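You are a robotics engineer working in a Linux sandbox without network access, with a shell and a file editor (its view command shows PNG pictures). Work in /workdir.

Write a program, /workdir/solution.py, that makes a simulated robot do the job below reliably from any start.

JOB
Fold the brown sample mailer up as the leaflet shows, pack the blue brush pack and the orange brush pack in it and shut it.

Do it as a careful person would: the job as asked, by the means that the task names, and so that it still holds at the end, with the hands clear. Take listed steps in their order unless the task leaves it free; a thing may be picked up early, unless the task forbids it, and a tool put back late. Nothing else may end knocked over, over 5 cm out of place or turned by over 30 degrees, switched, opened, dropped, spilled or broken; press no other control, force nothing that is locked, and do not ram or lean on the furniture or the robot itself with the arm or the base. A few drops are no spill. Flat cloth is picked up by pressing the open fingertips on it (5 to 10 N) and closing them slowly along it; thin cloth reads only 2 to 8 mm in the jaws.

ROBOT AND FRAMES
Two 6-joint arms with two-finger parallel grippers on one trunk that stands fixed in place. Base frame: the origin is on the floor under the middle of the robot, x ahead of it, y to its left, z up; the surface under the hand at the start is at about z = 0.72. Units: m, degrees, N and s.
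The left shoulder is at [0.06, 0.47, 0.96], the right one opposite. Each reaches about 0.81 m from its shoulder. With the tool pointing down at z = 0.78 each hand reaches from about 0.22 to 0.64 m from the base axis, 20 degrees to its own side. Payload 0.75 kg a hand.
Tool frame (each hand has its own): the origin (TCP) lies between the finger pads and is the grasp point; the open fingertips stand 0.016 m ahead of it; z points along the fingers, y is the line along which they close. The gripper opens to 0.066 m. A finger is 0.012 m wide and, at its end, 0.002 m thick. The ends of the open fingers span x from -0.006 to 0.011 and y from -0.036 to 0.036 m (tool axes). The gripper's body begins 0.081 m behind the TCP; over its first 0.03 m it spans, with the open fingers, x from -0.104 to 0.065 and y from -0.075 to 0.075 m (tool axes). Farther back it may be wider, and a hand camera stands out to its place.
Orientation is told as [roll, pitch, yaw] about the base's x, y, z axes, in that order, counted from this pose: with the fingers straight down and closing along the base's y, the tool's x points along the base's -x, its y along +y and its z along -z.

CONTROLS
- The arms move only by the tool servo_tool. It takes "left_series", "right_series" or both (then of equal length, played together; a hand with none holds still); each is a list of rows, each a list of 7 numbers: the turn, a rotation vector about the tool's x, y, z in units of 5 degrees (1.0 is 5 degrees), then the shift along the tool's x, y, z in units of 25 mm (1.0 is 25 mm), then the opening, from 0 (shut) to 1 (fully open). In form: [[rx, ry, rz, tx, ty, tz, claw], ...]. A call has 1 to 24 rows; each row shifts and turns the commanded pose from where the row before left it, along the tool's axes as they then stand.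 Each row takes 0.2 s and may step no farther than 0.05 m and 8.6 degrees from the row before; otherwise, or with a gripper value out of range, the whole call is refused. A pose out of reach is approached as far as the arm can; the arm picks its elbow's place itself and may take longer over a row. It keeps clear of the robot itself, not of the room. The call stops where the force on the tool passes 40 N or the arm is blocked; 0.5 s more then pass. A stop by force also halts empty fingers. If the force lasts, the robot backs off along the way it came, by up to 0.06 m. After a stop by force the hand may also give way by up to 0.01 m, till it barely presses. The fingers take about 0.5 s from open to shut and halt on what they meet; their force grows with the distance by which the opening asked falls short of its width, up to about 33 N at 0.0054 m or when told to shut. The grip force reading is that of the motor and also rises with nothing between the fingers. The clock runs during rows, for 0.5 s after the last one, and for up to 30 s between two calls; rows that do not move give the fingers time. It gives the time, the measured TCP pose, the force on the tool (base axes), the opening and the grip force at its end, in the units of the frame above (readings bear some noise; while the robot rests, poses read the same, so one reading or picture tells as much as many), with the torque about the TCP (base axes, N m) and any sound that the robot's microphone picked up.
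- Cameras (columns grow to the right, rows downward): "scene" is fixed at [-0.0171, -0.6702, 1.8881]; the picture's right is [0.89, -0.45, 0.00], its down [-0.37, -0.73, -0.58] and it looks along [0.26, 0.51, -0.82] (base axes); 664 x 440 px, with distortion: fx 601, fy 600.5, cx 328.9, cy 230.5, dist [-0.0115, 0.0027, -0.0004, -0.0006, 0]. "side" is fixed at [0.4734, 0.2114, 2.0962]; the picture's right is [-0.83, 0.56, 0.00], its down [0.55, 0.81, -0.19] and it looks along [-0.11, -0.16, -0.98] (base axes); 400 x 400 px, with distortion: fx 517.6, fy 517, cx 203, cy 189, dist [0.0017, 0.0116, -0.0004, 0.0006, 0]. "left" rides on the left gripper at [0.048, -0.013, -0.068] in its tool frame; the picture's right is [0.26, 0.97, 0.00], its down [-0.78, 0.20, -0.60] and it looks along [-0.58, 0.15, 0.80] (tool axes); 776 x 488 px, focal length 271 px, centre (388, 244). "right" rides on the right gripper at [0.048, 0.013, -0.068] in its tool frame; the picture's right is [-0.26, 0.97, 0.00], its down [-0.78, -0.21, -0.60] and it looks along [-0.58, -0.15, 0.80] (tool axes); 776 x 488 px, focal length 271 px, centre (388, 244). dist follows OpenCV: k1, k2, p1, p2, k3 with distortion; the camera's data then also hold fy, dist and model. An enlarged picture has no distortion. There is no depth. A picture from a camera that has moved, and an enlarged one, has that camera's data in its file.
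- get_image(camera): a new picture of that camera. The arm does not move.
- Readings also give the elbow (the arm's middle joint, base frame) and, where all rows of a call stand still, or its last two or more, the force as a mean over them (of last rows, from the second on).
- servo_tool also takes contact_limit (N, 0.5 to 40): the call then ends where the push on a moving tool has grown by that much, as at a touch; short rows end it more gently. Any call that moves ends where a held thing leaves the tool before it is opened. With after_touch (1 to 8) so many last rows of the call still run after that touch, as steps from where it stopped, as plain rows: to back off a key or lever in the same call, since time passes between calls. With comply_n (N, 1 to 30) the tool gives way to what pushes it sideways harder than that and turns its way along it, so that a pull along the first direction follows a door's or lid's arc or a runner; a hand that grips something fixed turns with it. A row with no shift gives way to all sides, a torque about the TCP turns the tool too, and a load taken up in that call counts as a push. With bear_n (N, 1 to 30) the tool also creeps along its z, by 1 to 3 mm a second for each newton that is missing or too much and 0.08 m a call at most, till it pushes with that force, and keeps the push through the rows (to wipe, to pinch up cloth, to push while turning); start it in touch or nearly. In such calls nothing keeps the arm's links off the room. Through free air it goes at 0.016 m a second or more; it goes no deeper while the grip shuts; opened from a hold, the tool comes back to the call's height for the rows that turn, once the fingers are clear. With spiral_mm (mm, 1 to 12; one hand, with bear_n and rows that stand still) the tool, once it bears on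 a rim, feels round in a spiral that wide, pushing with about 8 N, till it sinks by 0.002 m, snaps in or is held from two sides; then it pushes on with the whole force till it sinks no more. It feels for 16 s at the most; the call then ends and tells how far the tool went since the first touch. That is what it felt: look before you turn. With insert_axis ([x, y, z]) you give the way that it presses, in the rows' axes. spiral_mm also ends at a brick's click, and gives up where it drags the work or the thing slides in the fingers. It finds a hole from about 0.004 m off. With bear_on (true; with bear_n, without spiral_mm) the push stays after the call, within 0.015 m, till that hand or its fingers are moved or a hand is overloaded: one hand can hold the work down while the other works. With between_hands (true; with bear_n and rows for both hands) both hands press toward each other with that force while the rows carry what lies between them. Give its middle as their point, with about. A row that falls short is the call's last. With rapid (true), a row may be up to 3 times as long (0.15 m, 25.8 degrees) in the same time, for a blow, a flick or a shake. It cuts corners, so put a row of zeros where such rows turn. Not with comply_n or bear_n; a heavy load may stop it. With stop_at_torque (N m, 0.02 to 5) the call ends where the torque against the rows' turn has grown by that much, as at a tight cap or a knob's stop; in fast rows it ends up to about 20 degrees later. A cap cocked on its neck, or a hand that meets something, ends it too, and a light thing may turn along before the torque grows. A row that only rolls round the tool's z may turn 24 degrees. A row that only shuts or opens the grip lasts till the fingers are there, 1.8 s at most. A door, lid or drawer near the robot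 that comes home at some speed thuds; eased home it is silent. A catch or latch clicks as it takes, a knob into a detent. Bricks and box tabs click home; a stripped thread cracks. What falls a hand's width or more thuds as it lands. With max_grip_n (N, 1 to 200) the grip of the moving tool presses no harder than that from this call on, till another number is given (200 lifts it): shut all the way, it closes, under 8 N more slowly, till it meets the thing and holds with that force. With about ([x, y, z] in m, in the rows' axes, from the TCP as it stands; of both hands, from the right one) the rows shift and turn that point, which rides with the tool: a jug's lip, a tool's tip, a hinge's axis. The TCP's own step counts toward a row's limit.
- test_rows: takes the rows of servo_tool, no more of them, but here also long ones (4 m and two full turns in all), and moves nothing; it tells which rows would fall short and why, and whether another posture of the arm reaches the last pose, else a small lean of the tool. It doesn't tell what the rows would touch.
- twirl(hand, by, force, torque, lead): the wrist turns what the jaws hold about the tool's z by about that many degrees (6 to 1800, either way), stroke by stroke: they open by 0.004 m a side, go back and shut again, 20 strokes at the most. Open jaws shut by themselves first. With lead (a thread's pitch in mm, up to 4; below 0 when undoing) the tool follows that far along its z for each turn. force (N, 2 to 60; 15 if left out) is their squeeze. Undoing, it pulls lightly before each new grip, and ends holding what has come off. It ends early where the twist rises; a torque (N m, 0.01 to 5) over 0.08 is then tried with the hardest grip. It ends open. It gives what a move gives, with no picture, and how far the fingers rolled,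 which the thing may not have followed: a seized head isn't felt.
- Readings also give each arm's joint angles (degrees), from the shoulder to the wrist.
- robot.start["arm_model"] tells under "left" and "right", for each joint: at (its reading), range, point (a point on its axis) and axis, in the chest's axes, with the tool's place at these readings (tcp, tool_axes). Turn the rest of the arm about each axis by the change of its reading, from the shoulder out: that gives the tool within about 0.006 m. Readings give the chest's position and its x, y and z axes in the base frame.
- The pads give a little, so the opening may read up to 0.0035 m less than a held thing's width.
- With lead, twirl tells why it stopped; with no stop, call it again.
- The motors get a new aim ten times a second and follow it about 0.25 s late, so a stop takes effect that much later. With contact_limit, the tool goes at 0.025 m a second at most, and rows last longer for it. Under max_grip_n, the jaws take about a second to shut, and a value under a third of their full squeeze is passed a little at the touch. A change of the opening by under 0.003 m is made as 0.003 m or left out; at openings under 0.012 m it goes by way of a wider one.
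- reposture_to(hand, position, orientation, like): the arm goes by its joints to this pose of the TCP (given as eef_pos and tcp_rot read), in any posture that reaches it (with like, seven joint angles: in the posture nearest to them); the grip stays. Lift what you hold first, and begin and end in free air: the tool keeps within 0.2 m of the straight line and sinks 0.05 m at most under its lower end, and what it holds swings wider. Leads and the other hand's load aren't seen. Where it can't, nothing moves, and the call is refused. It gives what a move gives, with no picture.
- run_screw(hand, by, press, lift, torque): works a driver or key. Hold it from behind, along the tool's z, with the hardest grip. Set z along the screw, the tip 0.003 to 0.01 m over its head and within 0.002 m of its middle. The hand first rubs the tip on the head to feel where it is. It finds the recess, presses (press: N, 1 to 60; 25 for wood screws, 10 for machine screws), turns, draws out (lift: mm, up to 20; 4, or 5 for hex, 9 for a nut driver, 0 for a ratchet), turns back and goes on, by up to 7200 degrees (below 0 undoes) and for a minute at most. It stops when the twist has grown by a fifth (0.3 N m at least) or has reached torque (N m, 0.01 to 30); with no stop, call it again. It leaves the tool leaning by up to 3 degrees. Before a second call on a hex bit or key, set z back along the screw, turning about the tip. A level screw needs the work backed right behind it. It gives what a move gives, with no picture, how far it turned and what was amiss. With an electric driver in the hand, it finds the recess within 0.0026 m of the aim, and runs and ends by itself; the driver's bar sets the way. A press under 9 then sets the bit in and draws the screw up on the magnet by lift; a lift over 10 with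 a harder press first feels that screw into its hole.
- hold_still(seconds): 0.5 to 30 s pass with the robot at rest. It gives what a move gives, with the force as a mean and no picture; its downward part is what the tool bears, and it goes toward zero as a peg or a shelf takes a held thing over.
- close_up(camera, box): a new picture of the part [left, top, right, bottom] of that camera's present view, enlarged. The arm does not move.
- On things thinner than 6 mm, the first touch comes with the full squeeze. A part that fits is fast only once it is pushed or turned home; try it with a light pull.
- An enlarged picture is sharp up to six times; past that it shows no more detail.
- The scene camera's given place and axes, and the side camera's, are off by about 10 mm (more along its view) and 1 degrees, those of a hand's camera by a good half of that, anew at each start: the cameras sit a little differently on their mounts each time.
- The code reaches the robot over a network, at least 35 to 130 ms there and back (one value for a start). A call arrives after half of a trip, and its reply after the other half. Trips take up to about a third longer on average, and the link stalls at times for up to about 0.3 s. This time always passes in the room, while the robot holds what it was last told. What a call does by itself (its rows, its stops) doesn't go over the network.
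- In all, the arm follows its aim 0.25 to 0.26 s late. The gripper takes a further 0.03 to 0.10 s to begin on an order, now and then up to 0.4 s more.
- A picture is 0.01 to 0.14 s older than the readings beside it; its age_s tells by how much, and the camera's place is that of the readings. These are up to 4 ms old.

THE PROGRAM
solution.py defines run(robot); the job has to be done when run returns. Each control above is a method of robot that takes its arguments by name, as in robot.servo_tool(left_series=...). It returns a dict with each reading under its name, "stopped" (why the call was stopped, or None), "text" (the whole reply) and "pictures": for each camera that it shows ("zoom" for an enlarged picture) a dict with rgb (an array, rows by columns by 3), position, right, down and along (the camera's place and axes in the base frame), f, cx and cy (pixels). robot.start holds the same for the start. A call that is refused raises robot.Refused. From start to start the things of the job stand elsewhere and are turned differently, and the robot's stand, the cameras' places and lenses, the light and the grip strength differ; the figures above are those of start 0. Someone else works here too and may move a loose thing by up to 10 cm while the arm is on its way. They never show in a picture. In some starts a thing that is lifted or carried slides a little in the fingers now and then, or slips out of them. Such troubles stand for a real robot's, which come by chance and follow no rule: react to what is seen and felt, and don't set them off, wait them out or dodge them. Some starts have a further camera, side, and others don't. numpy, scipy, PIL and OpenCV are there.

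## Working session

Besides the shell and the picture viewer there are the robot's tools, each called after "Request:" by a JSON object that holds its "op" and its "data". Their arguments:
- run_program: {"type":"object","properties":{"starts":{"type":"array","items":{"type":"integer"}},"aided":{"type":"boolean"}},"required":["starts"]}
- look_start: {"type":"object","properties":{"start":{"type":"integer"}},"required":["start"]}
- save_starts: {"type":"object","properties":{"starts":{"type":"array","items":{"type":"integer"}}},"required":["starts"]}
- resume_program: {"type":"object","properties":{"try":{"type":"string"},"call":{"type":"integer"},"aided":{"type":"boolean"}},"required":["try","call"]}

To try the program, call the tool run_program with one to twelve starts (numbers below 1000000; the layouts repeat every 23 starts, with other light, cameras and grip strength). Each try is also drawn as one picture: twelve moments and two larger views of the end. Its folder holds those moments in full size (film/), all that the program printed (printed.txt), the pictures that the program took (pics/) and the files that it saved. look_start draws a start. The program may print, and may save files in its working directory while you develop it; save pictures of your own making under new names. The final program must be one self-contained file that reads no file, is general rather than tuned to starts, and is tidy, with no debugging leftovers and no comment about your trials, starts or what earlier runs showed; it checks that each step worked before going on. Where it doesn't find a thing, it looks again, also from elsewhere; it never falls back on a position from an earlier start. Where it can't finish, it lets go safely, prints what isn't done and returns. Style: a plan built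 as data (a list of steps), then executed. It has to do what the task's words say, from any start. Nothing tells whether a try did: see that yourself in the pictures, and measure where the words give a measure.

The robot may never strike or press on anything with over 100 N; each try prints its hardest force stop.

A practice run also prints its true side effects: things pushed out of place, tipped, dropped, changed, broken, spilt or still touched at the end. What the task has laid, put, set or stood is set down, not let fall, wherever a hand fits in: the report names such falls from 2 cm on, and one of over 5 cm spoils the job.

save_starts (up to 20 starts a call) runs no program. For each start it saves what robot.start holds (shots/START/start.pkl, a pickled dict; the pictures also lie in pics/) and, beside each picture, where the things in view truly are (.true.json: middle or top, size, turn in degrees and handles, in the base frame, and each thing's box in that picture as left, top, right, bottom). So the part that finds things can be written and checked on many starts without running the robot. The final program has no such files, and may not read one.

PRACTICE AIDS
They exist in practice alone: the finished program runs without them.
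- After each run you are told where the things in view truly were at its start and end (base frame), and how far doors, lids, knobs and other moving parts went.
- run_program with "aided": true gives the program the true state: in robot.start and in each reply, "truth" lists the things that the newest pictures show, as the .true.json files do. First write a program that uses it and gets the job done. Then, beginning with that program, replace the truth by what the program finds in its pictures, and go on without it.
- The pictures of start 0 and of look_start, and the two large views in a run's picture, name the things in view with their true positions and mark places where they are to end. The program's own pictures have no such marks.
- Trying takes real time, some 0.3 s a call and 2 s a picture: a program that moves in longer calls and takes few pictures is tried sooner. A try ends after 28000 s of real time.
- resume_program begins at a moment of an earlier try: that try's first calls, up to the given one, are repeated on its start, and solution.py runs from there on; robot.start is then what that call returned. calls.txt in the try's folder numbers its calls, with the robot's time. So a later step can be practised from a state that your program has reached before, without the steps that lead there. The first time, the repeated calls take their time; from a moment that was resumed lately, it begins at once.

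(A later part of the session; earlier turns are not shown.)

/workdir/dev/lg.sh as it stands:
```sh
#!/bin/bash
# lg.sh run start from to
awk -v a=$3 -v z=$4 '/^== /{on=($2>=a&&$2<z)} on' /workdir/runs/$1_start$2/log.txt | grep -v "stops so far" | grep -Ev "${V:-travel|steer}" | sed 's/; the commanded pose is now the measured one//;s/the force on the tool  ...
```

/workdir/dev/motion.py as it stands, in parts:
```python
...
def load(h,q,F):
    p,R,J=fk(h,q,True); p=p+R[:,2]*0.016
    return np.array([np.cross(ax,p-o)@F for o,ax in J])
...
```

```bash
cd /workdir/dev; for s in 23 25 27 29 31 34 45; do echo "-- $s"; ./lg.sh 056 $s 4 5 | grep -E "^(roll|open|push|pressed|off)" | sed 's/|m/ /;s/bearL=[-0-9]*//' | cut -c1-75; ./lg.sh 056 $s 11 15 | grep -E "pushed|wrung|side done" | sed 's/fear.*outer/outer/' | cut -c1-110; done
```

```text
-- 23
roll l[27 80 53] F[-3  4 13] w2 back=119 lid=2  innerR=0   [3 0] -1 t0 
open l[ 4 86 40] F[ 1 -1  1] w50 lid=1   [0 0] -1 t0 
push l[ 0 86 24] F[2 2 7] w50 back=135    [0 0] -1 t0 
pressed l[-4 86 18] F[ 4  0 13] w50 back=144  bearR=-22   [0 0] -1 t0 
off l[41 85 51] F[-2  0  2] w55 back=85  bearR=-9   [-1  0] 0 t0 
pushed l[ 42  68 161] F[4 0 0] w0 back=93 lid=4 |m [-2  1] 0 t0 
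    wrung 0 l[13 93 25] F[-3  4  4] w17 front=86.5 back=84.9 outerL=90.4 topL=80.9 innerL=99.5 g18 
side done l[ -6  85 119] F[ 0  0 -2] w32 front=87 back=88 outerL=90 topL=80 innerL=99 |m [-2  0] 1 t0 
    wrung 0 r[ 15 -95  27] F[-1 -6  6] w16 front=88.9 back=88.8 outerR=90.4 topR=86.2 innerR=94.3 g18 
side done r[ -7 -85 118] F[ 0  0 -3] w32 fearR=89 bearR=89 topR=86 innerR=94 |m [ 1 -1] 0 t1 
-- 25
roll l[26 82 51] F[-4  4 11] w2 back=119    [1 0] -0 t0 
open l[ 4 87 38] F[2 0 2] w50    [0 0] -0 t0 
push l[-1 87 24] F[2 0 5] w50 back=135 lid=1    [0 0] -0 t0 
pressed l[-4 87 19] F[ 5  2 13] w51 back=143  bearR=-14   [-1  0] -0 t0 
off l[41 84 51] F[-3  0  1] w54 back=84  bearR=-3   [-3  0] 1 t0 
pushed l[ 40  70 159] F[ 3  1 -1] w0 front=87 back=93 lid=4 bearL=89 |m [0 1] -0 t2 
    wrung 0 l[12 94 23] F[-3  0  7] w17 front=85.3 back=84.4 outerL=90.4 topL=81.7 innerL=98.7 g22 
side done l[ -7  87 119] F[-1  1 -2] w33 front=87 back=88 outerL=90 topL=81 innerL=98 |m [0 1] 1 t1 
    wrung 0 r[ 14 -93  28] F[-3 -7  4] w15 front=87.9 back=88.5 outerR=90.4 topR=81.5 innerR=98.8 g23 
side done r[ -7 -86 119] F[ 0 -1 -2] w32 fearR=89 bearR=89 topR=82 innerR=98 |m [1 0] -0 t1 
-- 27
roll l[26 79 52] F[-2  3  8] w2 back=119  topL=1 outerR=0   [2 0] 1 t0 
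open l[ 3 85 39] F[0 0 0] w51 back=120 lid=1    [0 0] 1 t0 
push l[-1 85 24] F[2 1 6] w51 back=135    [ 0 -1] 1 t0 
pressed l[-5 86 19] F[ 5  0 12] w52 back=143  bearR=-17   [ 0 -1] 1 t0 
off l[39 84 52] F[-3  0  2] w55 back=84  bearR=-7   [-1 -1] 2 t0 
pushed l[ 41  69 157] F[ 5  0 -1] w0 back=93 lid=4 |m [-1  0] 2 t0 
    wrung 0 l[12 94 24] F[-2  6  7] w17 front=86.8 back=84.6 outerL=90.4 topL=81.0 innerL=99.4 g19 
side done l[ -5  86 119] F[-1  0 -2] w31 front=88 back=88 outerL=90 topL=80 innerL=99 |m [-2  1] 1 t0 
    wrung 0 r[ 14 -94  25] F[-2 -7  3] w16 front=87.6 back=88.8 outerR=90.4 topR=81.9 innerR=98.5 g21 
side done r[ -7 -87 117] F[ 0  0 -2] w32 outerR=90 topR=82 innerR=98 |m [ 1 -1] 2 t2 
-- 29
roll l[25 79 50] F[1 0 6] w2 back=120  topL=1 outerR=0   [0 0] 0 t0 
open l[ 3 85 38] F[1 1 1] w50 back=115 lid=0   [-4 -1] 1 t0 
push l[-1 85 23] F[3 0 5] w50 back=130    [-6 -1] 2 t0 
pressed l[-5 86 19] F[ 7 -2 13] w50 back=138  bearR=-5   [-6 -1] 2 t0 
off l[40 85 50] F[-3  0  2] w55 back=80  bearR=-1   [-11  -1] 3 t0 
pushed l[ 41  69 158] F[ 4 -1 -1] w0 back=93 lid=4 |m [-2  0] 0 t1 
    wrung 0 l[12 94 24] F[-3  4  6] w16 front=86.9 back=80.1 outerL=90.4 topL=61.2 innerL=118.5 g20 
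    wrung 0 l[12 96 25] F[-1  7  5] w22 front=87.0 back=80.0 outerL=90.4 topL=60.9 innerL=118.8 g19 
    wrung 0 l[13 97 25] F[-3  7  6] w24 front=87.2 back=80.0 outerL=90.4 topL=60.9 innerL=118.7 g21 
side done l[ -6  87 119] F[ 0  2 -2] w32 outerL=52 topL=34 innerL=72 |m [-3  1] 1 t1 
pushed l[ 41  68 161] F[4 0 0] w0 front=89 back=92 lid=5 wingL=-1 |m [0 0] 0 t1 
    wrung 0 l[10 94 25] F[-3  5  5] w16 front=87.4 back=79.6 outerL=90.4 topL=60.8 innerL=118.8 g20 
    wrung 0 l[11 97 25] F[-3  5  5] w22 front=87.3 back=79.7 outerL=90.4 topL=60.9 innerL=118.7 g20 
    wrung 0 l[12 98 25] F[-2  7  7] w24 front=87.4 back=79.8 outerL=90.4 topL=60.9 innerL=118.8 g20 
side done l[  0  87 122] F[ 0  0 -2] w32 outerR=3 |m [0 2] 0 t3 
pushed l[ 42  69 162] F[ 3  0 -1] w0 front=89 back=92 lid=4 |m [0 0] 0 t3 
-- 31
roll l[27 81 48] F[1 0 4] w2 back=118  outerR=-1   [-1  0] -0 t0 
open l[ 3 86 38] F[ 1 -1  2] w50  outerL=-1 outerR=0   [-3 -1] 1 t0 
push l[-1 86 23] F[1 1 5] w50 back=134 lid=1    [-3 -1] 1 t0 
pressed l[-5 87 18] F[6 0 9] w51 back=143  bearR=-13   [-3 -1] 1 t0 
off l[40 85 53] F[-3  0  1] w55 back=84  bearR=-2   [-5 -1] 1 t0 
pushed l[ 41  69 158] F[ 5  0 -2] w0 front=87 back=93 lid=4 |m [-2  1] -0 t1 
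    wrung 0 l[10 92 25] F[-4  3  5] w16 front=86.4 back=83.8 outerL=90.4 topL=82.6 innerL=97.8 g18 
side done l[ -1  86 119] F[ 1  0 -2] w32 back=88 outerL=90 topL=82 innerL=97 |m [0 1] -0 t0 
    wrung 0 r[ 14 -94  26] F[-1 -5  5] w17 front=88.6 back=88.6 outerR=90.4 topR=85.9 innerR=94.5 g18 
side done r[ -6 -86 117] F[-1 -2 -2] w33 outerR=90 topR=85 innerR=94 |m [ 0 -1] -0 t1 
-- 34
roll l[24 78 50] F[ 1 -5  5] w2 back=120    [1 0] 0 t0 
open l[ 1 84 39] F[0 0 1] w50    [-2  0] 1 t0 
push l[-3 85 25] F[2 0 6] w51 back=135 lid=1    [-2  0] 1 t0 
pressed l[-8 86 20] F[ 6  1 10] w51 back=142  bearR=-11   [-3  0] 1 t0 
off l[38 84 52] F[-3 -1  2] w55 back=84  bearR=-2   [-4  0] 1 t0 
pushed l[ 40  67 157] F[ 4  1 -1] w0 back=93 lid=4 bearL=88 |m [-2  0] 1 t1 
    wrung 0 l[ 9 94 23] F[-3  4  6] w17 front=86.3 back=83.9 outerL=90.4 topL=80.8 innerL=99.6 g19 
side done l[ -3  88 120] F[ 1  0 -3] w33 front=87 back=88 outerL=90 topL=80 innerL=99 |m [-3  1] 1 t0 
    wrung 0 r[ 16 -95  27] F[-2 -8  4] w16 front=88.8 back=88.7 outerR=90.4 topR=81.0 innerR=99.4 g20 
side done r[ -7 -84 117] F[ 0  0 -1] w33 bearR=89 outerR=90 topR=81 innerR=98 |m [ 0 -2] -1 t0 
-- 45
roll l[26 81 50] F[0 0 6] w2 back=118    [-1  0] -1 t0 
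open l[ 4 85 39] F[1 0 0] w51 back=117    [-2  0] -1 t0 
push l[-2 85 25] F[ 3 -2  5] w51 back=134 lid=1    [-2  0] 0 t0 
pressed l[-6 85 19] F[ 4  2 10] w52 back=143  bearR=-13   [-3 -1] 0 t0 
off l[40 84 53] F[-2  0  1] w55 back=84  bearR=-3   [-4  0] 0 t0 
pushed l[ 41  70 158] F[ 5  1 -1] w0 front=86 back=93 lid=4 |m [0 1] -1 t2 
    wrung 0 l[13 95 22] F[-2  0  4] w17 front=84.3 back=84.0 outerL=90.4 topL=80.7 innerL=99.7 g20 
side done l[ -6  87 118] F[-1  1 -3] w30 front=87 back=88 outerL=90 topL=80 innerL=99 |m [-1  0] -1 t2 
    wrung 7 r[ 15 -96  30] F[-4 -9  7] w15 front=87.7 back=88.7 outerR=90.4 topR=80.6 innerR=99.8 g22 
side done r[ -6 -87 119] F[ 0 -1 -2] w32 fearR=89 bearR=90 topR=81 innerR=99 |m [-2  0] -1 t0 
```

```bash
cd /workdir/dev; V=travel ./lg.sh 056 31 1 2 | head -50; head -12 ../runs/056_start40/log.txt | cut -c1-150; ls ../runs/056_start40/pics | head -5; python3 -c "
import pickle,glob
s=pickle.load(open(glob.glob('/workdir/shots/*/start.pkl')[0],'rb'))
print([j['range'] for j in s['arm_model']['right']['joints']] if 'joints' in s['arm_model']['right'] else s['arm_model']['right'])"; ls ../shots | tr '\n' ' '
```

```text
== 1 fold the front wall up 56.7 36 real 100
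   steer 8 [26, 21, 22, 18, 14, 10] (2,-180,-90) (24,0,-90)
pressed l[-79  -1   1] F[ 2 -4 23] w60  |m [0 0] -0 t0 
bite l[-78   0   1] F[ 3 -3 20] w55  |m [-1 -1] -0 t0 
rolled l[-69   0  22] F[-4  1 16] w50 front=51 |m [-1  0] -0 t0 
let go l[-51   0  58] F[-1  0 -2] w66 front=25 |m [ 2 -1] -0 t0 
   steer 32 [59, 29, 24, 22, 20, 17, 13, 24, 24, 24, 24, 12] (0,-180,-90) (10,-0,-90) (40,-0,-90) (0,-180,-107)
pressed l[-82 -42   2] F[ 1 -3 12] w66  |m [0 0] -0 t0 
crimp l[-80 -41   2] F[-3  4 10] w56  |m [-2  1] -0 t0 
  ! stopped in row 4 (left hand):  40 N 
   Short stopped in row 4 (left hand):  40 N  [('front_wall', 722), ('crimp', 704), ('move', 245), ('send', 229)]
stopped l[-78 -43   4] F[-1  0  6] w49 r[ -96 -544  452] F[1 2 1] w66 front=31 |m [0 0] -0 t0 
   steer 32 [59, 29, 24, 22, 20, 17, 13, 24, 24, 24, 24, 12] (0,-180,-90) (10,-0,-90) (40,-0,-90) (0,-180,-107)
pressed l[-82 -42   2] F[ 1 -3 14] w66 front=26 |m [0 0] -0 t0 
crimp l[-81 -41   2] F[-3  2  9] w57  |m [-2  0] -0 t0 
crimp l[-78 -42   3] F[-6  1 12] w52 front=28 |m [1 0] -0 t0 
  ! stopped in row 2 (left hand):  40 N 
   Short stopped in row 2 (left hand):  40 N  [('front_wall', 722), ('crimp', 704), ('move', 245), ('send', 229)]
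stopped l[-76 -42   4] F[0 1 0] w51 r[-126 -559  401] F[-2  0 -1] w66 front=30 |m [2 0] -0 t0 
   steer 32 [59, 29, 24, 22, 20, 17, 13, 24, 24, 24, 24, 12] (0,-180,-90) (10,-0,-90) (40,-0,-90) (0,-180,-107)
pressed l[-84 -43   2] F[ 1 -3 12] w66 front=26 |m [0 0] -0 t0 
crimp l[-81 -42   2] F[-4  3  8] w56 front=25 |m [-2  1] -0 t0 
crimp l[-77 -42   3] F[-6  3 12] w52 front=27 |m [ 2 -1] -0 t0 
crimp l[-75 -43   5] F[-6  3 15] w46 front=32 |m [ 3 -1] -0 t0 
crimp l[-71 -43   6] F[-7  4 16] w40 front=42 |m [ 4 -1] -0 t0 
crimp l[-67 -43   7] F[-6  5 17] w33 front=51 |m [ 3 -1] -0 t0 
crimp l[-62 -44   5] F[-3  2 13] w25 front=62 |m [ 3 -1] -0 t0 
  ! stopped in row 3 (left hand): the held thing left the tool
crimp l[-58 -41   2] F[-2  1  8] w16 front=72 |m [0 0] -0 t0 
  ! stopped in row 3 (left hand): the held thing left the tool
crimp l[-56 -40   2] F[-5  4 10] w7 front=81 |m [-3  1] -0 t0 
crimp l[-53 -41   2] F[-7  4 12] w2 front=89 |m [-3  0] -0 t0 
pinched l[-53 -41   2] F[-6  4 11] w2  |m [-2  0] -0 t0 
carried to [0.365 0.19  0.   ] l[-49 -42   3] F[-2  3  1] w2 front=88 |m [-1  1] 1 t1 
   steer 7 [24, 24, 30, 30, 24, 24, 22, 18, 10] (0,-180,-90) (0,-180,-90) (10,-0,-90)
over l[-40 -42   7] F[-7  3 10] w10 front=126 |m [3 0] 0 t0 
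off l[-51 -41   2] F[ 4 -4  2] w40 front=72 |m [9 1] 0 t0 
== 0 find the mailer 0.0 0 real 0
scene [  0.57     0.244  -18.0013] 0.575875 0.14567207
   shot left None False
   shot left None False
   shot left None False
   shot left None False
   shot left None False
   shot left None False
   shot left None False
   shot left None False
   shot left None False
   shot left None False
000_left.json
000_left.png
000_right.json
000_right.png
000_scene.json
{'at': [61.98, 27.84, 0.0, 75.91, 0.1, 77.06, 61.86], 'range': [[-175.0, 175.0], [-104.0, 70.0], [0.0, 0.0], [2.0, 178.0], [-175.0, 175.0], [-105.0, 126.0], [-175.0, 175.0]], 'point': [[0.06, -0.47, -0.0481], [0.06, -0.47, 0.0], [0.06, -0.47, 0.0], [0.1506, -0.2998, 0.2375], [0.2418, -0.1283, 0.1899], [0.2875, -0.0426, 0.1661], [0.2866, -0.0438, 0.0614]], 'axis': [[0.0, 0.0, 1.0], [-0.8828, 0.4698, 0.0], [0.0, 0.0, 0.0], [-0.8828, 0.4698, 0.0], [0.4563, 0.8575, -0.2377], [-0.8826, 0.4702, 0.0018], [-0.0082, -0.0117, -0.9999]], 'slides': [False, False, False, False, False, False, False], 'tcp': [0.2859, -0.0449, -0.0336], 'tool_axes': [[-1.0, -0.0009, 0.0074], [-0.001, 0.9999, -0.0116], [-0.0074, -0.0116, -0.9999]]}
0 1 10 11 12 13 14 15 16 17 18 19 2 20 21 22 3 4 5 6 7 8 9 
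```

```bash
cd /workdir/dev && wc -l *.py && cat lib0.py kin.py model.py
```

```text
     1 cals.py
    37 clr.py
    15 drv.py
    17 e1.py
    22 e10.py
    15 e11.py
    29 e12.py
    30 e13.py
    19 e2.py
     8 e20.py
    13 e3.py
    14 e4.py
     6 e5.py
    29 e6.py
    18 e7.py
    16 e8.py
    23 e9.py
    42 flatfit.py
    17 g.py
    33 geo.py
     7 go.py
    25 kin.py
    22 lay.py
    22 lay2.py
    28 lay3.py
    53 lib0.py
    30 lib1.py
    55 look.py
    66 model.py
    12 mont.py
   166 motion.py
    83 plan.py
    20 rect.py
    48 rect2.py
    29 region.py
    28 rem.py
   130 see.py
   182 sim.py
   324 steps.py
   188 steps_old1.py
   188 steps_old2.py
   202 steps_old3.py
    21 t.py
    19 t10.py
    18 t11.py
    18 t12.py
    19 t13.py
    24 t14.py
    20 t2.py
    21 t3.py
    16 t4.py
    12 t5.py
    11 t6.py
    16 t7.py
    14 t8.py
     8 t9.py
    10 top.py
    41 track.py
    15 x1.py
     6 x2.py
     5 x3.py
     1 x4.py
    15 x5.py
    31 x6.py
    14 x7.py
     6 x8.py
  2693 total
import numpy as np, json, pickle, cv2
from scipy.spatial.transform import Rotation as Rot
from PIL import Image
np.set_printoptions(precision=4,suppress=True,linewidth=160)
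R0=np.diag([-1.,1.,-1.])
def rpy2R(r): return Rot.from_euler('xyz',r,degrees=True).as_matrix()@R0
def R2rpy(R): return Rot.from_matrix(R@R0).as_euler('xyz',degrees=True)
def rv(R): return Rot.from_matrix(R).as_rotvec()
def ex(v): return Rot.from_rotvec(v).as_matrix()
def unit(v): v=np.asarray(v,float); return v/np.linalg.norm(v)
def odd(r):
    for l in r['text'].split('\n'):
        if not l.startswith(('left_','right_','clock','chest','left joints allow','right joints allow','stops so far')) and 'of its own' not in l: print('  !',l)
class Bot:
    def __init__(s,robot):
        s.r=robot; s.last=robot.start; s.cmd={}; s.claw={}
        for h in ('left','right'):
            s.cmd[h]=s.pose(h); s.claw[h]=min(1,s.last[h+'_grip_width']/0.066)
    def pose(s,h): return np.array(s.last[h+'_eef_pos']),rpy2R(s.last[h+'_tcp_rot'])
    def rows(s,h,wps,step=0.03,ang=7):
        p,R=s.cmd[h]; c=s.claw[h]; out=[]
        for w in wps:
            p1=p if w[0] is None else np.array(w[0],float); R1=R if w[1] is None else w[1]; c1=c if len(w)<3 or w[2] is None else w[2]
            d=rv(R.T@R1); n=int(max(1,np.ceil(np.linalg.norm(p1-p)/step),np.ceil(np.degrees(np.linalg.norm(d))/ang)))
            dp=(p1-p)/n
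            for i in range(n):
                out.append(list(np.degrees(d/n)/5)+list(R.T@dp/0.025)+[c1]); R=R@ex(d/n); p=p+dp
            c=c1
        s.cmd[h]=(p,R); s.claw[h]=c
        return out
    def go(s,left=None,right=None,step=0.03,ang=7,**kw):
        ser={h:s.rows(h,w,step,ang) for h,w in (('left',left),('right',right)) if w}
        n=max(len(v) for v in ser.values())
        for h,v in ser.items(): v+= [[0]*6+[v[-1][6]]]*(n-len(v))
        for i in range(0,n,24):
            s.last=s.r.servo_tool(**{h+'_series':[[float(x) for x in r] for r in v[i:i+24]] for h,v in ser.items()},**kw)
            odd(s.last)
            if 'out of reach' in s.last['text']: raise RuntimeError('short')
            if s.last['stopped']: break
        return s.last
    def err(s,h):
        p,R=s.pose(h); pc,Rc=s.cmd[h]
        return 'err mm %s deg %s F %s'%(np.round((p-pc)*1000,1),np.round(np.degrees(rv(R@Rc.T)),1),s.last[h+'_wrist_force'])
def proj(pic,P):
    d=np.asarray(P)-pic['position']; z=d@pic['along']
    return np.stack([pic['cx']+pic['f']*(d@pic['right'])/z,pic['cy']+pic['f']*(d@pic['down'])/z],-1)
def zoom_at(robot,cam,P,half):
    pic=robot.start['pictures'][cam]; u=proj(pic,P); h,w=pic['rgb'].shape[:2]
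    r=half*pic['f']/((P-pic['position'])@pic['along']); ry=r*h/w
    cx=np.clip(u[0],r,w-r); cy=np.clip(u[1],ry,h-ry)
    return robot.close_up(camera=cam,box=[int(cx-r),int(cy-ry),int(cx+r),int(cy+ry)])
def frame(z,y):
    z=unit(z); y=unit(y-z*(np.dot(y,z))); return np.stack([np.cross(y,z),y,z],1)
UP,FORE,HAND=np.hypot(.3,.06),.3,.1997
BEND=np.degrees(np.arctan2(.06,.3))
def ik(h,p,R,flip=False):
    """joint angles (6) as read, for the wrist-down posture; None if out of reach"""
    sg=1 if h=='left' else -1
    w=np.asarray(p)-HAND*R[:,2]-[.06,.47*sg,.96]
    az=np.arctan2(w[1],w[0]); r=np.hypot(w[0],w[1]); d=np.hypot(r,w[2])
    c=(d*d-UP*UP-FORE*FORE)/(2*UP*FORE)
    if abs(c)>1: return None
    e=np.arccos(c); a=np.arctan2(r,w[2])-np.arctan2(FORE*np.sin(e),UP+FORE*np.cos(e))
    F=ex([0,0,az])@ex([0,a+e,0])   # z along the forearm
    Q=F.T@R
    q6=np.arccos(np.clip(Q[2,2],-1,1)); q5=np.arctan2(Q[1,2],Q[0,2]); q7=np.arctan2(Q[2,1],-Q[2,0])
    if flip: q5,q6,q7=q5-np.sign(q5)*np.pi,-q6,q7-np.sign(q7)*np.pi
    return np.array([-sg*np.degrees(az),np.degrees(a)-BEND,np.degrees(e)+BEND,-sg*np.degrees(q5),np.degrees(q6),-np.degrees(q7)*sg])
def fk(h,q,full=False):
    sg=1 if h=='left' else -1; a=np.radians(q); p=np.array([.06,.47*sg,.96]); R=np.eye(3); J=[]
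    for ax,ang,off in (((0,0,-sg),a[0],(0,0,0)),((0,1,0),a[1],(.06,0,.3)),((0,1,0),a[2],(0,0,.3)),((0,0,-sg),a[3],(0,0,0)),((0,1,0),a[4],(0,0,HAND)),((0,0,-sg),a[5],(0,0,0))):
        J.append((p,R@ax)); R=R@ex(np.array(ax)*ang); p=p+R@off
    return (p,R,J) if full else (p,R)
def gravity(h,q):
    """torque of gravity about each joint"""
    p,R,J=fk(h,q,True); sh,el,wr=J[1][0],J[2][0],J[4][0]
    mass=[(0.79,sh+(el-sh)*0.68,1),(0.32,el+(wr-el)*0.35,2),(0.41,el+(wr-el)*0.84,3),(0.115,wr+R[:,2]*0.047,4),(0.6,p+R@[-0.012,0,-0.095],5)]
    return np.array([sum(m*np.cross(c-o,[0,0,-9.81])@ax for m,c,k in mass if k>=j) for j,(o,ax) in enumerate(J)])
from scipy.ndimage import map_coordinates, gaussian_filter1d
THICK=0.0027
def _mirror(half): return half+[(x,-y) for x,y in half[::-1]]
def _panels():
    """name -> (parent, hinge point, hinge axis, outline); mm, on the flat blank"""
    P={'floor':(None,(0,0),(0,1),_mirror([(-51.5,93.3),(51.5,93.3)])),
       'front':('floor',(-51.5,0),(0,1),_mirror([(-51.5,90),(-113.9,90),(-113.9,11.5),(-108,10),(-103.5,4.5)])),
       'back':('floor',(51.5,0),(0,-1),_mirror([(51.5,90),(114.5,90)])),
       'lid':('back',(114.5,0),(0,-1),_mirror([(114.5,82),(214.1,82)])),
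       'tuck':('lid',(214.1,0),(0,-1),_mirror([(214.1,78.6),(251,78.6),(259,77),(265.5,72.5),(270.3,66),(272,58)]))}
    for n,s in (('L',1),('R',-1)):
        def add(name,parent,y,pts): P[name+n]=(parent,(0,s*y),(s,0),[(a,s*b) for a,b in pts])
        ear=[(54.8,90),(54.8,134),(58.8,138),(96.5,138),(111,113),(112.6,90)]
        add('fear','front',90,[(-a,b) for a,b in ear]); add('bear','back',90,ear)
        add('wing','lid',82,[(117.5,82),(118.5,91),(122,101),(128,111),(136,119.5),(147,128.5),(160,137),(189.3,137),(209,82)])
        add('outer','floor',93.3,[(-52.9,93.3),(52.9,93.3),(52.9,156.3),(-52.9,156.3)])
        add('top','outer'+n,156.3,[(-48.8,156.3),(48.8,156.3),(48.6,163),(-48.6,163)])
        add('inner','top'+n,163,[(-48.6,163),(48.6,163),(46,224.8),(10,224.8),(8.5,227.8),(-8.5,227.8),(-10,224.8),(-46,224.8)])
    return P
PANELS=_panels(); NAMES=list(PANELS); HINGES=NAMES[1:]
def rot(axis,a):
    x,y,z=axis; K=np.array([[0,-z,y],[z,0,-x],[-y,x,0.]]); return np.eye(3)+np.sin(a)*K+(1-np.cos(a))*K@K
def panel_frames(ang):
    """rotation and shift that take each panel's flat points (mid plane z=0) to the mailer's frame"""
    Rs,ts={},{}
    for n,(par,h,ax,_) in PANELS.items():
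        if par is None: Rs[n],ts[n]=np.eye(3),np.array([0,0,THICK/2]); continue
        r=rot((*ax,0),np.radians(ang.get(n,0))); h=np.array([*h,0])/1000
        Rs[n]=Rs[par]@r; ts[n]=ts[par]+Rs[par]@(h-r@h)
    return np.array([Rs[n] for n in NAMES]),np.array([ts[n] for n in NAMES])
def _samples(step=5.):
    S=[]; masks=np.zeros((len(NAMES),420,480),np.uint8)
    for i,n in enumerate(NAMES):
        poly=np.array(PANELS[n][3],float)
        cv2.fillPoly(masks[i],[np.round((poly[:,::-1]+[240,130])*16).astype(np.int32)],1,shift=4)
        sgn=np.sign(np.sum(poly[:,0]*np.roll(poly[:,1],-1)-poly[:,1]*np.roll(poly[:,0],-1)))
        loops=[(poly,sgn)]
        if n=='floor': loops+=[(np.array([(-10.9,s*87.7-2.1),(10.9,s*87.7-2.1),(10.9,s*87.7+2.1),(-10.9,s*87.7+2.1)]),-1) for s in (1,-1)]
        for pl,sg in loops:
            for a,b in zip(pl,np.roll(pl,-1,0)):
                L=np.linalg.norm(b-a); d=(b-a)/L; k=max(1,int(round(L/step)))
                for u in (np.arange(k)+.5)/k:
                    p=a+u*(b-a); hinge=-1
                    for j,m in enumerate(NAMES):
                        par,h,ax,o=PANELS[m]
                        if par and (m==n or par==n) and abs(d@ax)>.999 and abs((p-h)@[ax[1],ax[0]])<.2 and sg==sgn and pl is poly:
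                            along=np.array(o)@ax
                            if along.min()<p@ax<along.max(): hinge=j
                    S.append((i,*p,*d,sg*d[1],-sg*d[0],hinge))
    S=np.array(S); z=np.zeros((len(S),1))
    return S[:,0].astype(int),np.hstack([S[:,1:3]/1000,z]),np.hstack([S[:,3:5],z]),np.hstack([S[:,5:7],z]),S[:,7].astype(int),masks
S_PANEL,S_POINT,S_DIR,S_OUT,S_HINGE,MASKS=_samples()
def hidden(P,eye,Rs,ts,own,slack=0.002):
    """which points are hidden from the eye by a panel"""
    out=np.zeros(len(P),bool); far=np.linalg.norm(P-eye,axis=1)
    for i in range(len(NAMES)):
        e=(eye-ts[i])@Rs[i]; q=(P-ts[i])@Rs[i]
        with np.errstate(all='ignore'): u=e[2]/(e[2]-q[:,2])
        ok=(u>0)&((1-u)*far>slack)&(own!=i)
        h=np.round((e+np.where(ok,u,0)[:,None]*(q-e))[:,:2]*1000+[130,240]).astype(int)
        ok&=(h>=0).all(1)&(h<[420,480]).all(1)
        out[ok]|=MASKS[i,h[ok,0],h[ok,1]]>0
    return out
def brownness(rgb):
    g=cv2.GaussianBlur(rgb.astype(np.float32),(0,0),0.7)
    return g
```

```bash
cd /workdir/dev && cat motion.py
```

```text
import re
SAG=np.array([0,0.2,0.13,0.3,0.3,0]); PLAY=np.array([0.19,0.45,0.1,0.22,0.27,0.22]); PLAY_LOAD=np.array([0,0.1,0.1,0,0,0])
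KP=np.array([2.7,4.8,4.5,1.5,2.8,0.5])
MOUNT={'left':(np.array([0.0475,-0.0126,-0.0687]),ex([-0.5440,-0.4179,1.2643])),'right':(np.array([0.0475,0.0126,-0.0674]),ex([-0.4483,-0.5819,1.7593]))}
LOW,HIGH=np.array([-170,-100,25,-171,-101,-171]),np.array([170,67,170,170,123,171])
HANDS=('left','right'); SIDE={'left':1,'right':-1}; OTHER={'left':'right','right':'left'}; TABLE=0.72
OFFLINE=False
class Short(Exception): pass
def load(h,q,F):
    p,R,J=fk(h,q,True); p=p+R[:,2]*0.016
    return np.array([np.cross(ax,p-o)@F for o,ax in J])
def attitude(body,mount):
    z=-unit(body); x=-unit(mount-z*np.dot(mount,z)); return np.stack([x,np.cross(z,x),z],1)
class Arm:
    def __init__(s,h): s.h=h; s.cal=np.zeros(12); s.side=np.zeros(6); s.offset=np.array([0,0.15,-0.1,0,0,0]); s.bear=np.zeros(3); s.shots=[]; s.cast=None
    def read(s,r):
        h=s.h; s.rp,s.rR=np.array(r[h+'_eef_pos']),rpy2R(r[h+'_tcp_rot']); told=np.delete(r[h+'_joint angles'],2); s.q=ik(h,s.rp,s.rR,told[4]<0)
        if abs(told[4])<6 or s.q is None or abs(s.q-told).max()>3: s.q=told
        s.width=r[h+'_grip_width']*1000; s.force=np.array(r[h+'_wrist_force']); s.torque=np.array(r[h+'_wrist_torque']); s.grip=r[h+'_gripper_force']
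    @property
    def pose(s): return fk(s.h,s.q+s.cal[:6])
    def camera(s,q=None):
        p,R=fk(s.h,(s.q if q is None else q)+s.cal[:6]); return R@ex(s.cal[6:9])@MOUNT[s.h][1],p+R@(MOUNT[s.h][0]+s.cal[9:12])
    def joints(s,p,R,near):
        """the joint angles for a pose that lie nearest to others"""
        Q=[q-s.cal[:6] for q in (ik(s.h,p,R,flip) for flip in (False,True)) if q is not None]
        if not Q: raise Short('%s out of reach'%s.h)
        q=min(Q,key=lambda q:np.abs(q-near).sum())
        if (q<LOW).any() or (q>HIGH).any(): raise Short('%s joint limit %s'%(s.h,q.round()))
        return q
    def between(s,start,end,u):
        """joint angles on the straight way between two poses; a nearly straight wrist turns evenly instead"""
        (p,R,_,q),(p1,R1,_,q1)=start,end; even=q+(q1-q)*u; p=p+(p1-p)*u
        if q[4]*q1[4]>0 and min(abs(q[4]),abs(q1[4]))>15 and abs(q1-q)[3]<60: return s.joints(p,R@ex(rv(R.T@R1)*u),even)
        for _ in range(2):
            at,_,J=fk(s.h,even+s.cal[:6],True); even[:3]+=np.degrees(np.linalg.lstsq(np.array([np.cross(ax,at-o) for o,ax in J[:3]]).T,p-at,rcond=0.05)[0])
        return even
    def order(s,q):
        g=gravity(s.h,q); return q-SAG*g-s.offset+(PLAY+PLAY_LOAD*abs(g))*s.side+load(s.h,q,s.bear)/KP
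class Rig:
    def __init__(s,robot):
        s.r=robot; s.heard=''; s.holder=None; s.latched=set(); s.arm={h:Arm(h) for h in HANDS}; s.T={}; s.n=0; s.take(robot.start)
        for a in s.arm.values(): a.claw=min(66,a.width); a.goal=a.pose; a.qg=a.q.copy(); a.cmd=(a.rp,a.rR); a.qc=a.q.copy()
    def take(s,r):
        s.last=r; s.heard+=''.join(re.findall('heard.*',r['text']))
        for a in s.arm.values(): a.read(r)
        s.upd(r); odd(r)
    def swing(s,h,q,depth=0):
        """go straight to these joint angles"""
        a=s.arm[h]; a.side=np.clip(a.side+(q-a.q)/0.5,-1,1); a.bear=np.zeros(3)
        try: s.aim(h,a.order(q))
        except s.r.Refused as why:
            print('   refused',why)
            if depth>1: raise Short(str(why))
            s.swing(h,(a.q+q)/2,depth+1); s.swing(h,q,depth+1)
        a.goal=fk(h,q+a.cal[:6]); a.qg=q
    def aim(s,h,q):
        a=s.arm[h]; p,R=fk(h,q); s.take(s.r.reposture_to(hand=h,position=p.tolist(),orientation=R2rpy(R).tolist(),like=[*q[:2],0,*q[2:]])); a.cmd=p,R; a.qc=q
    def send(s,orders,rest=2,resume=True,**kw):
        """orders: hand -> list of (joint order, opening), all of one length"""
        hands=list(orders); steps=list(zip(*orders.values())); steps+=steps[-1:]*rest; slipped=False
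        while steps:
            ser={h:[] for h in hands}; owner=[]; cmd={h:s.arm[h].cmd for h in hands}
            for i,step in enumerate(steps):
                ends={h:fk(h,q) for h,(q,_) in zip(hands,step)}
                n=int(1+max(max(np.linalg.norm(p-cmd[h][0])/0.046,np.linalg.norm(rv(cmd[h][1].T@R))/0.143) for h,(p,R) in ends.items()))
                if len(owner)+n>24: break
                for h,(q,c) in zip(hands,step):
                    (p,R),(p1,R1)=cmd[h],ends[h]; turn=rv(R.T@R1)/n
                    for k in range(n):
                        ser[h].append(np.round([*np.degrees(turn)/5,*R.T@(p1-p)/n/0.025,np.clip(c/66,0,1)],7).tolist()); R=R@ex(turn)
                cmd=ends; owner+=[i]*n
            before={h:(a.rp,a.rR) for h,a in s.arm.items() if h not in hands}
            s.take(s.r.servo_tool(**{h+'_series':v for h,v in ser.items()},**kw)); why=s.last['stopped']; done=owner[-1]
            if why:
                row=re.search(r'row (\d+)',why); done=owner[min(int(row[1]),len(owner))-1] if row else done
            for h,(q,c) in zip(hands,steps[done]): a=s.arm[h]; a.cmd=cmd[h]; a.claw=c; a.qc=q
            if why and 'held thing left' in why:
                slipped=True; steps=steps[done:]*resume
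                for h,pose in before.items(): a=s.arm[h]; a.cmd=pose; s.send({h:[(a.qc,a.claw)]},rest=0)
                for h in hands: s.aim(h,s.arm[h].qc)
            elif why or 'out of reach' in s.last['text']: raise Short(why)
            else: steps=steps[done+1:]
        return slipped
    def move(s,step=0.01,ang=4,free=False,soft=0.1,kw={},**paths):
        tracks={h:[] for h in paths}; at={h:(*s.arm[h].goal,s.arm[h].claw,s.arm[h].qg) for h in paths}
        for i in range(max(map(len,paths.values()))):
            to={h:w[min(i,len(w)-1)] for h,w in paths.items()}; to={h:(*w[:3],s.arm[h].joints(*w[:2],w[3] if len(w)>3 else at[h][3])) for h,w in to.items()}
            n=int(1+max(max(np.linalg.norm(p1-p)/step,np.degrees(np.linalg.norm(rv(R.T@R1)))/ang,abs(c1-c)/2000/step,abs(q1-q).max()/10) for (p,R,c,q),(p1,R1,c1,q1) in zip(at.values(),to.values())))
            for h in paths:
                tracks[h]+=[(s.arm[h].between(at[h],to[h],u),at[h][2]+(to[h][2]-at[h][2])*u) for u in np.arange(1,n+1)/n]
            at=to
        orders={h:[] for h in paths}
        for h in paths:
            a=s.arm[h]; was=a.qg if a.bear.any() else a.q; a.goal=at[h][:2]; a.qg=at[h][3]
            for q,c in tracks[h]:
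                a.side=np.clip(a.side+(q-was)/soft,-1,1); was=q; orders[h].append((a.order(q),c))
        s.send(orders,**kw)
        if free:
            for h in paths: a=s.arm[h]; a.offset+=0.3*np.clip(a.q-a.qg,-0.4,0.4)*(abs(a.side)>0.99)
    def here(s,h,shift=(0,0,0),back=0,width=None):
        a=s.arm[h]; p,R=a.goal; return p+(s.M@shift-R[:,2]*back)/1000,R,a.claw if width is None else width
    def settle(s,*hands,tol=0.001,tries=4):
        for _ in range(tries):
            todo={h:[s.here(h)] for h in hands if np.linalg.norm(s.arm[h].pose[0]-s.arm[h].goal[0])>tol}
            if not todo: break
            s.move(free=True,**todo)
    def press(s,tries=5,**forces):
        """lean on what the fingertips meet, with about this force (base axes)"""
        for _ in range(tries):
            orders={}; was={h:s.arm[h].pose[0] for h in forces}
            for h,F in forces.items():
                a=s.arm[h]; a.bear=np.array(F,float); a.side=np.clip(load(h,a.q,a.bear)/0.4,-1,1); orders[h]=[(a.order(a.q),a.claw)]
            s.send(orders)
            for h in list(forces):
                a=s.arm[h]; a.goal=a.pose; a.qg=a.q.copy()
                if (a.pose[0]-was[h])@unit(forces[h])<0.0006: del forces[h]
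            if not forces: break
    def ease(s,h,bear,width,rows=6,share=0.5,**kw):
        """gently take the weight off fingertips that stand on something"""
        a=s.arm[h]; a.goal=a.pose; a.qg=a.q.copy(); a.bear=np.array(bear,float); a.side=share*np.clip(load(h,a.q,UPWARD*5)/0.4,-1,1); dq=a.order(a.q)-a.qc
        s.send({h:[(a.qc+dq*k/rows,width) for k in range(1,rows+1)]},**kw)
    def finger(s,h,way):
        """where the tip of the finger on that side is (mm, mailer frame)"""
        a=s.arm[h]; p,R=a.pose; return (p+R@[0.004,np.sign(R[:,1]@s.M@way)*a.width/2000,0.016]-s.c)@s.M*1000
    def jaws(s,h,width,force=200): a=s.arm[h]; s.send({h:[(a.qc,width)]},max_grip_n=force)
    def wait(s,t): s.take(s.r.hold_still(seconds=t))
    def tip(s,P,body,mount,width=0,finger=None):
        R=s.M@attitude(body,np.array(mount,float)); side=0 if finger is None else np.sign(R[:,1]@s.M@finger)
        return s.c+(s.M@P-R@[4,side*width/2,16])/1000,R,width
    def on(s,panel,angles,P,body,mount,width=0,finger=None):
        Rs,ts=panel_frames(angles); R,t=Rs[NAMES.index(panel)],ts[NAMES.index(panel)]
        return s.tip(R@P+t*1000,R@body,R@mount,width,None if finger is None else R@finger)
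    # ---- development aids
    def upd(s,r):
        for t in r.get('truth') or []: s.T[t['name'].replace('brown sample mailer','').strip()]=t
    def look(s):
        m=s.T['']; g=getattr(s,'gauge',np.zeros(3)); s.M=ex([0,0,np.radians(m['yaw']+90+g[2])]); s.c=np.array([*(m['centre'][:2]+g[:2]),TABLE])
        s.ang={k:s.T[v]['now'] if v in s.T else 0 for k,v in LONG.items()}
    def keep(s,view,cam):
        s.n+=1; pickle.dump(dict(call=s.r.n,cam=cam,f=view.f,centre=view.centre,R=view.R,p=view.p,T=dict(s.T),tag=s.tag,wanted=getattr(s,'wanted',()),gauge=getattr(s,'gauge',None),arms={h:dict(q=a.q,cal=a.cal,width=a.width,cast=a.cast) for h,a in s.arm.items()},pose=pose_of(s) if hasattr(s,'c') else None,ang=dict(s.ang)),open('k%03d.pkl'%s.r.n,'wb'))
    def compare(s):
        m=s.T['']; s.gauge=np.r_[(s.c-m['centre'])[:2],(np.degrees(rv(s.M)[2])-m['yaw']-90+180)%360-180]; print('   vs truth',((s.c-m['centre'])[:2]*1000).round(1),round((np.degrees(rv(s.M)[2])-m['yaw']-90+180)%360-180,1),*[(a.cal*np.repeat([1,1,57.3,1000],3)).round(1) for a in s.arm.values()])
    def tipnow(s,h):
        a=s.arm[h]; p,R=a.pose; return ((p+R@np.array([0.004,0,0.016])-s.c)@s.M*1000).round(0).astype(int)
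    def st(s,h): a=s.arm[h]; return '%s%s F%s w%.0f'%(h[0],s.tipnow(h),(a.force@s.M).round(0).astype(int),a.width)
    def angles(s):
        m=s.T['']; A={k:s.T[v]['now'] for k,v in LONG.items() if v in s.T}; old=getattr(s,'told',{}); ch={k:v for k,v in A.items() if abs(v-old.get(k,0))>0.9}; s.told={**old,**ch}
        return ' '.join('%s=%.0f'%kv for kv in ch.items())+' |m %s %.0f t%d'%(((np.array(m['centre'])+getattr(s,'gauge',np.zeros(3))*[1,1,0]-s.c)@s.M*1000).round().astype(int)[:2],(m['yaw']+90-np.degrees(rv(s.M)[2])+180)%360-180,m['tilt'])
    def note(s,tag,*hands,**view):
        print(tag,*[s.st(h) for h in hands],s.angles(),s.r.report() if OFFLINE else '')
        if view and OFFLINE: s.r.view(tag,**view)
    def shot(s,tag,cam='scene',half=0.2,at=(0,0,60)):
        if OFFLINE: return
        if cam in('scene','side'):
            s.r.start['pictures']=s.r.start.get('pictures') or {}
            if cam not in s.r.start['pictures']: s.r.start['pictures'][cam]=s.r.get_image(camera=cam)['pictures'][cam]
            r=zoom_at(s.r,cam,s.c+s.M@at/1000,half)
        else: r=s.r.get_image(camera=cam)
        s.upd(r); pic=r['pictures'].get('zoom') or r['pictures'][cam]; s.n+=1
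        Image.fromarray(pic['rgb']).save('v%02d_%s_%s.png'%(s.n,tag,cam))
        pickle.dump(dict(pic={k:v for k,v in pic.items() if k!='rgb'},T=s.T,cam=cam,q={h:a.q for h,a in s.arm.items()},cal={h:a.cal for h,a in s.arm.items()},w={h:a.width for h,a in s.arm.items()},c=s.c,M=s.M),open('v%02d_%s_%s.pkl'%(s.n,tag,cam),'wb'))
LONG={'front':'front wall','back':'back wall','lid':'lid','tuck':'tuck flap'}
for n,s in (('L','left'),('R','right')):
    for k,v in dict(fear='front ear',bear='back ear',wing='lid wing',outer='outer wall',top='wall top',inner='inner wall').items(): LONG[k+n]=s+' '+v
sin=lambda a:np.sin(np.radians(a)); cos=lambda a:np.cos(np.radians(a))
```

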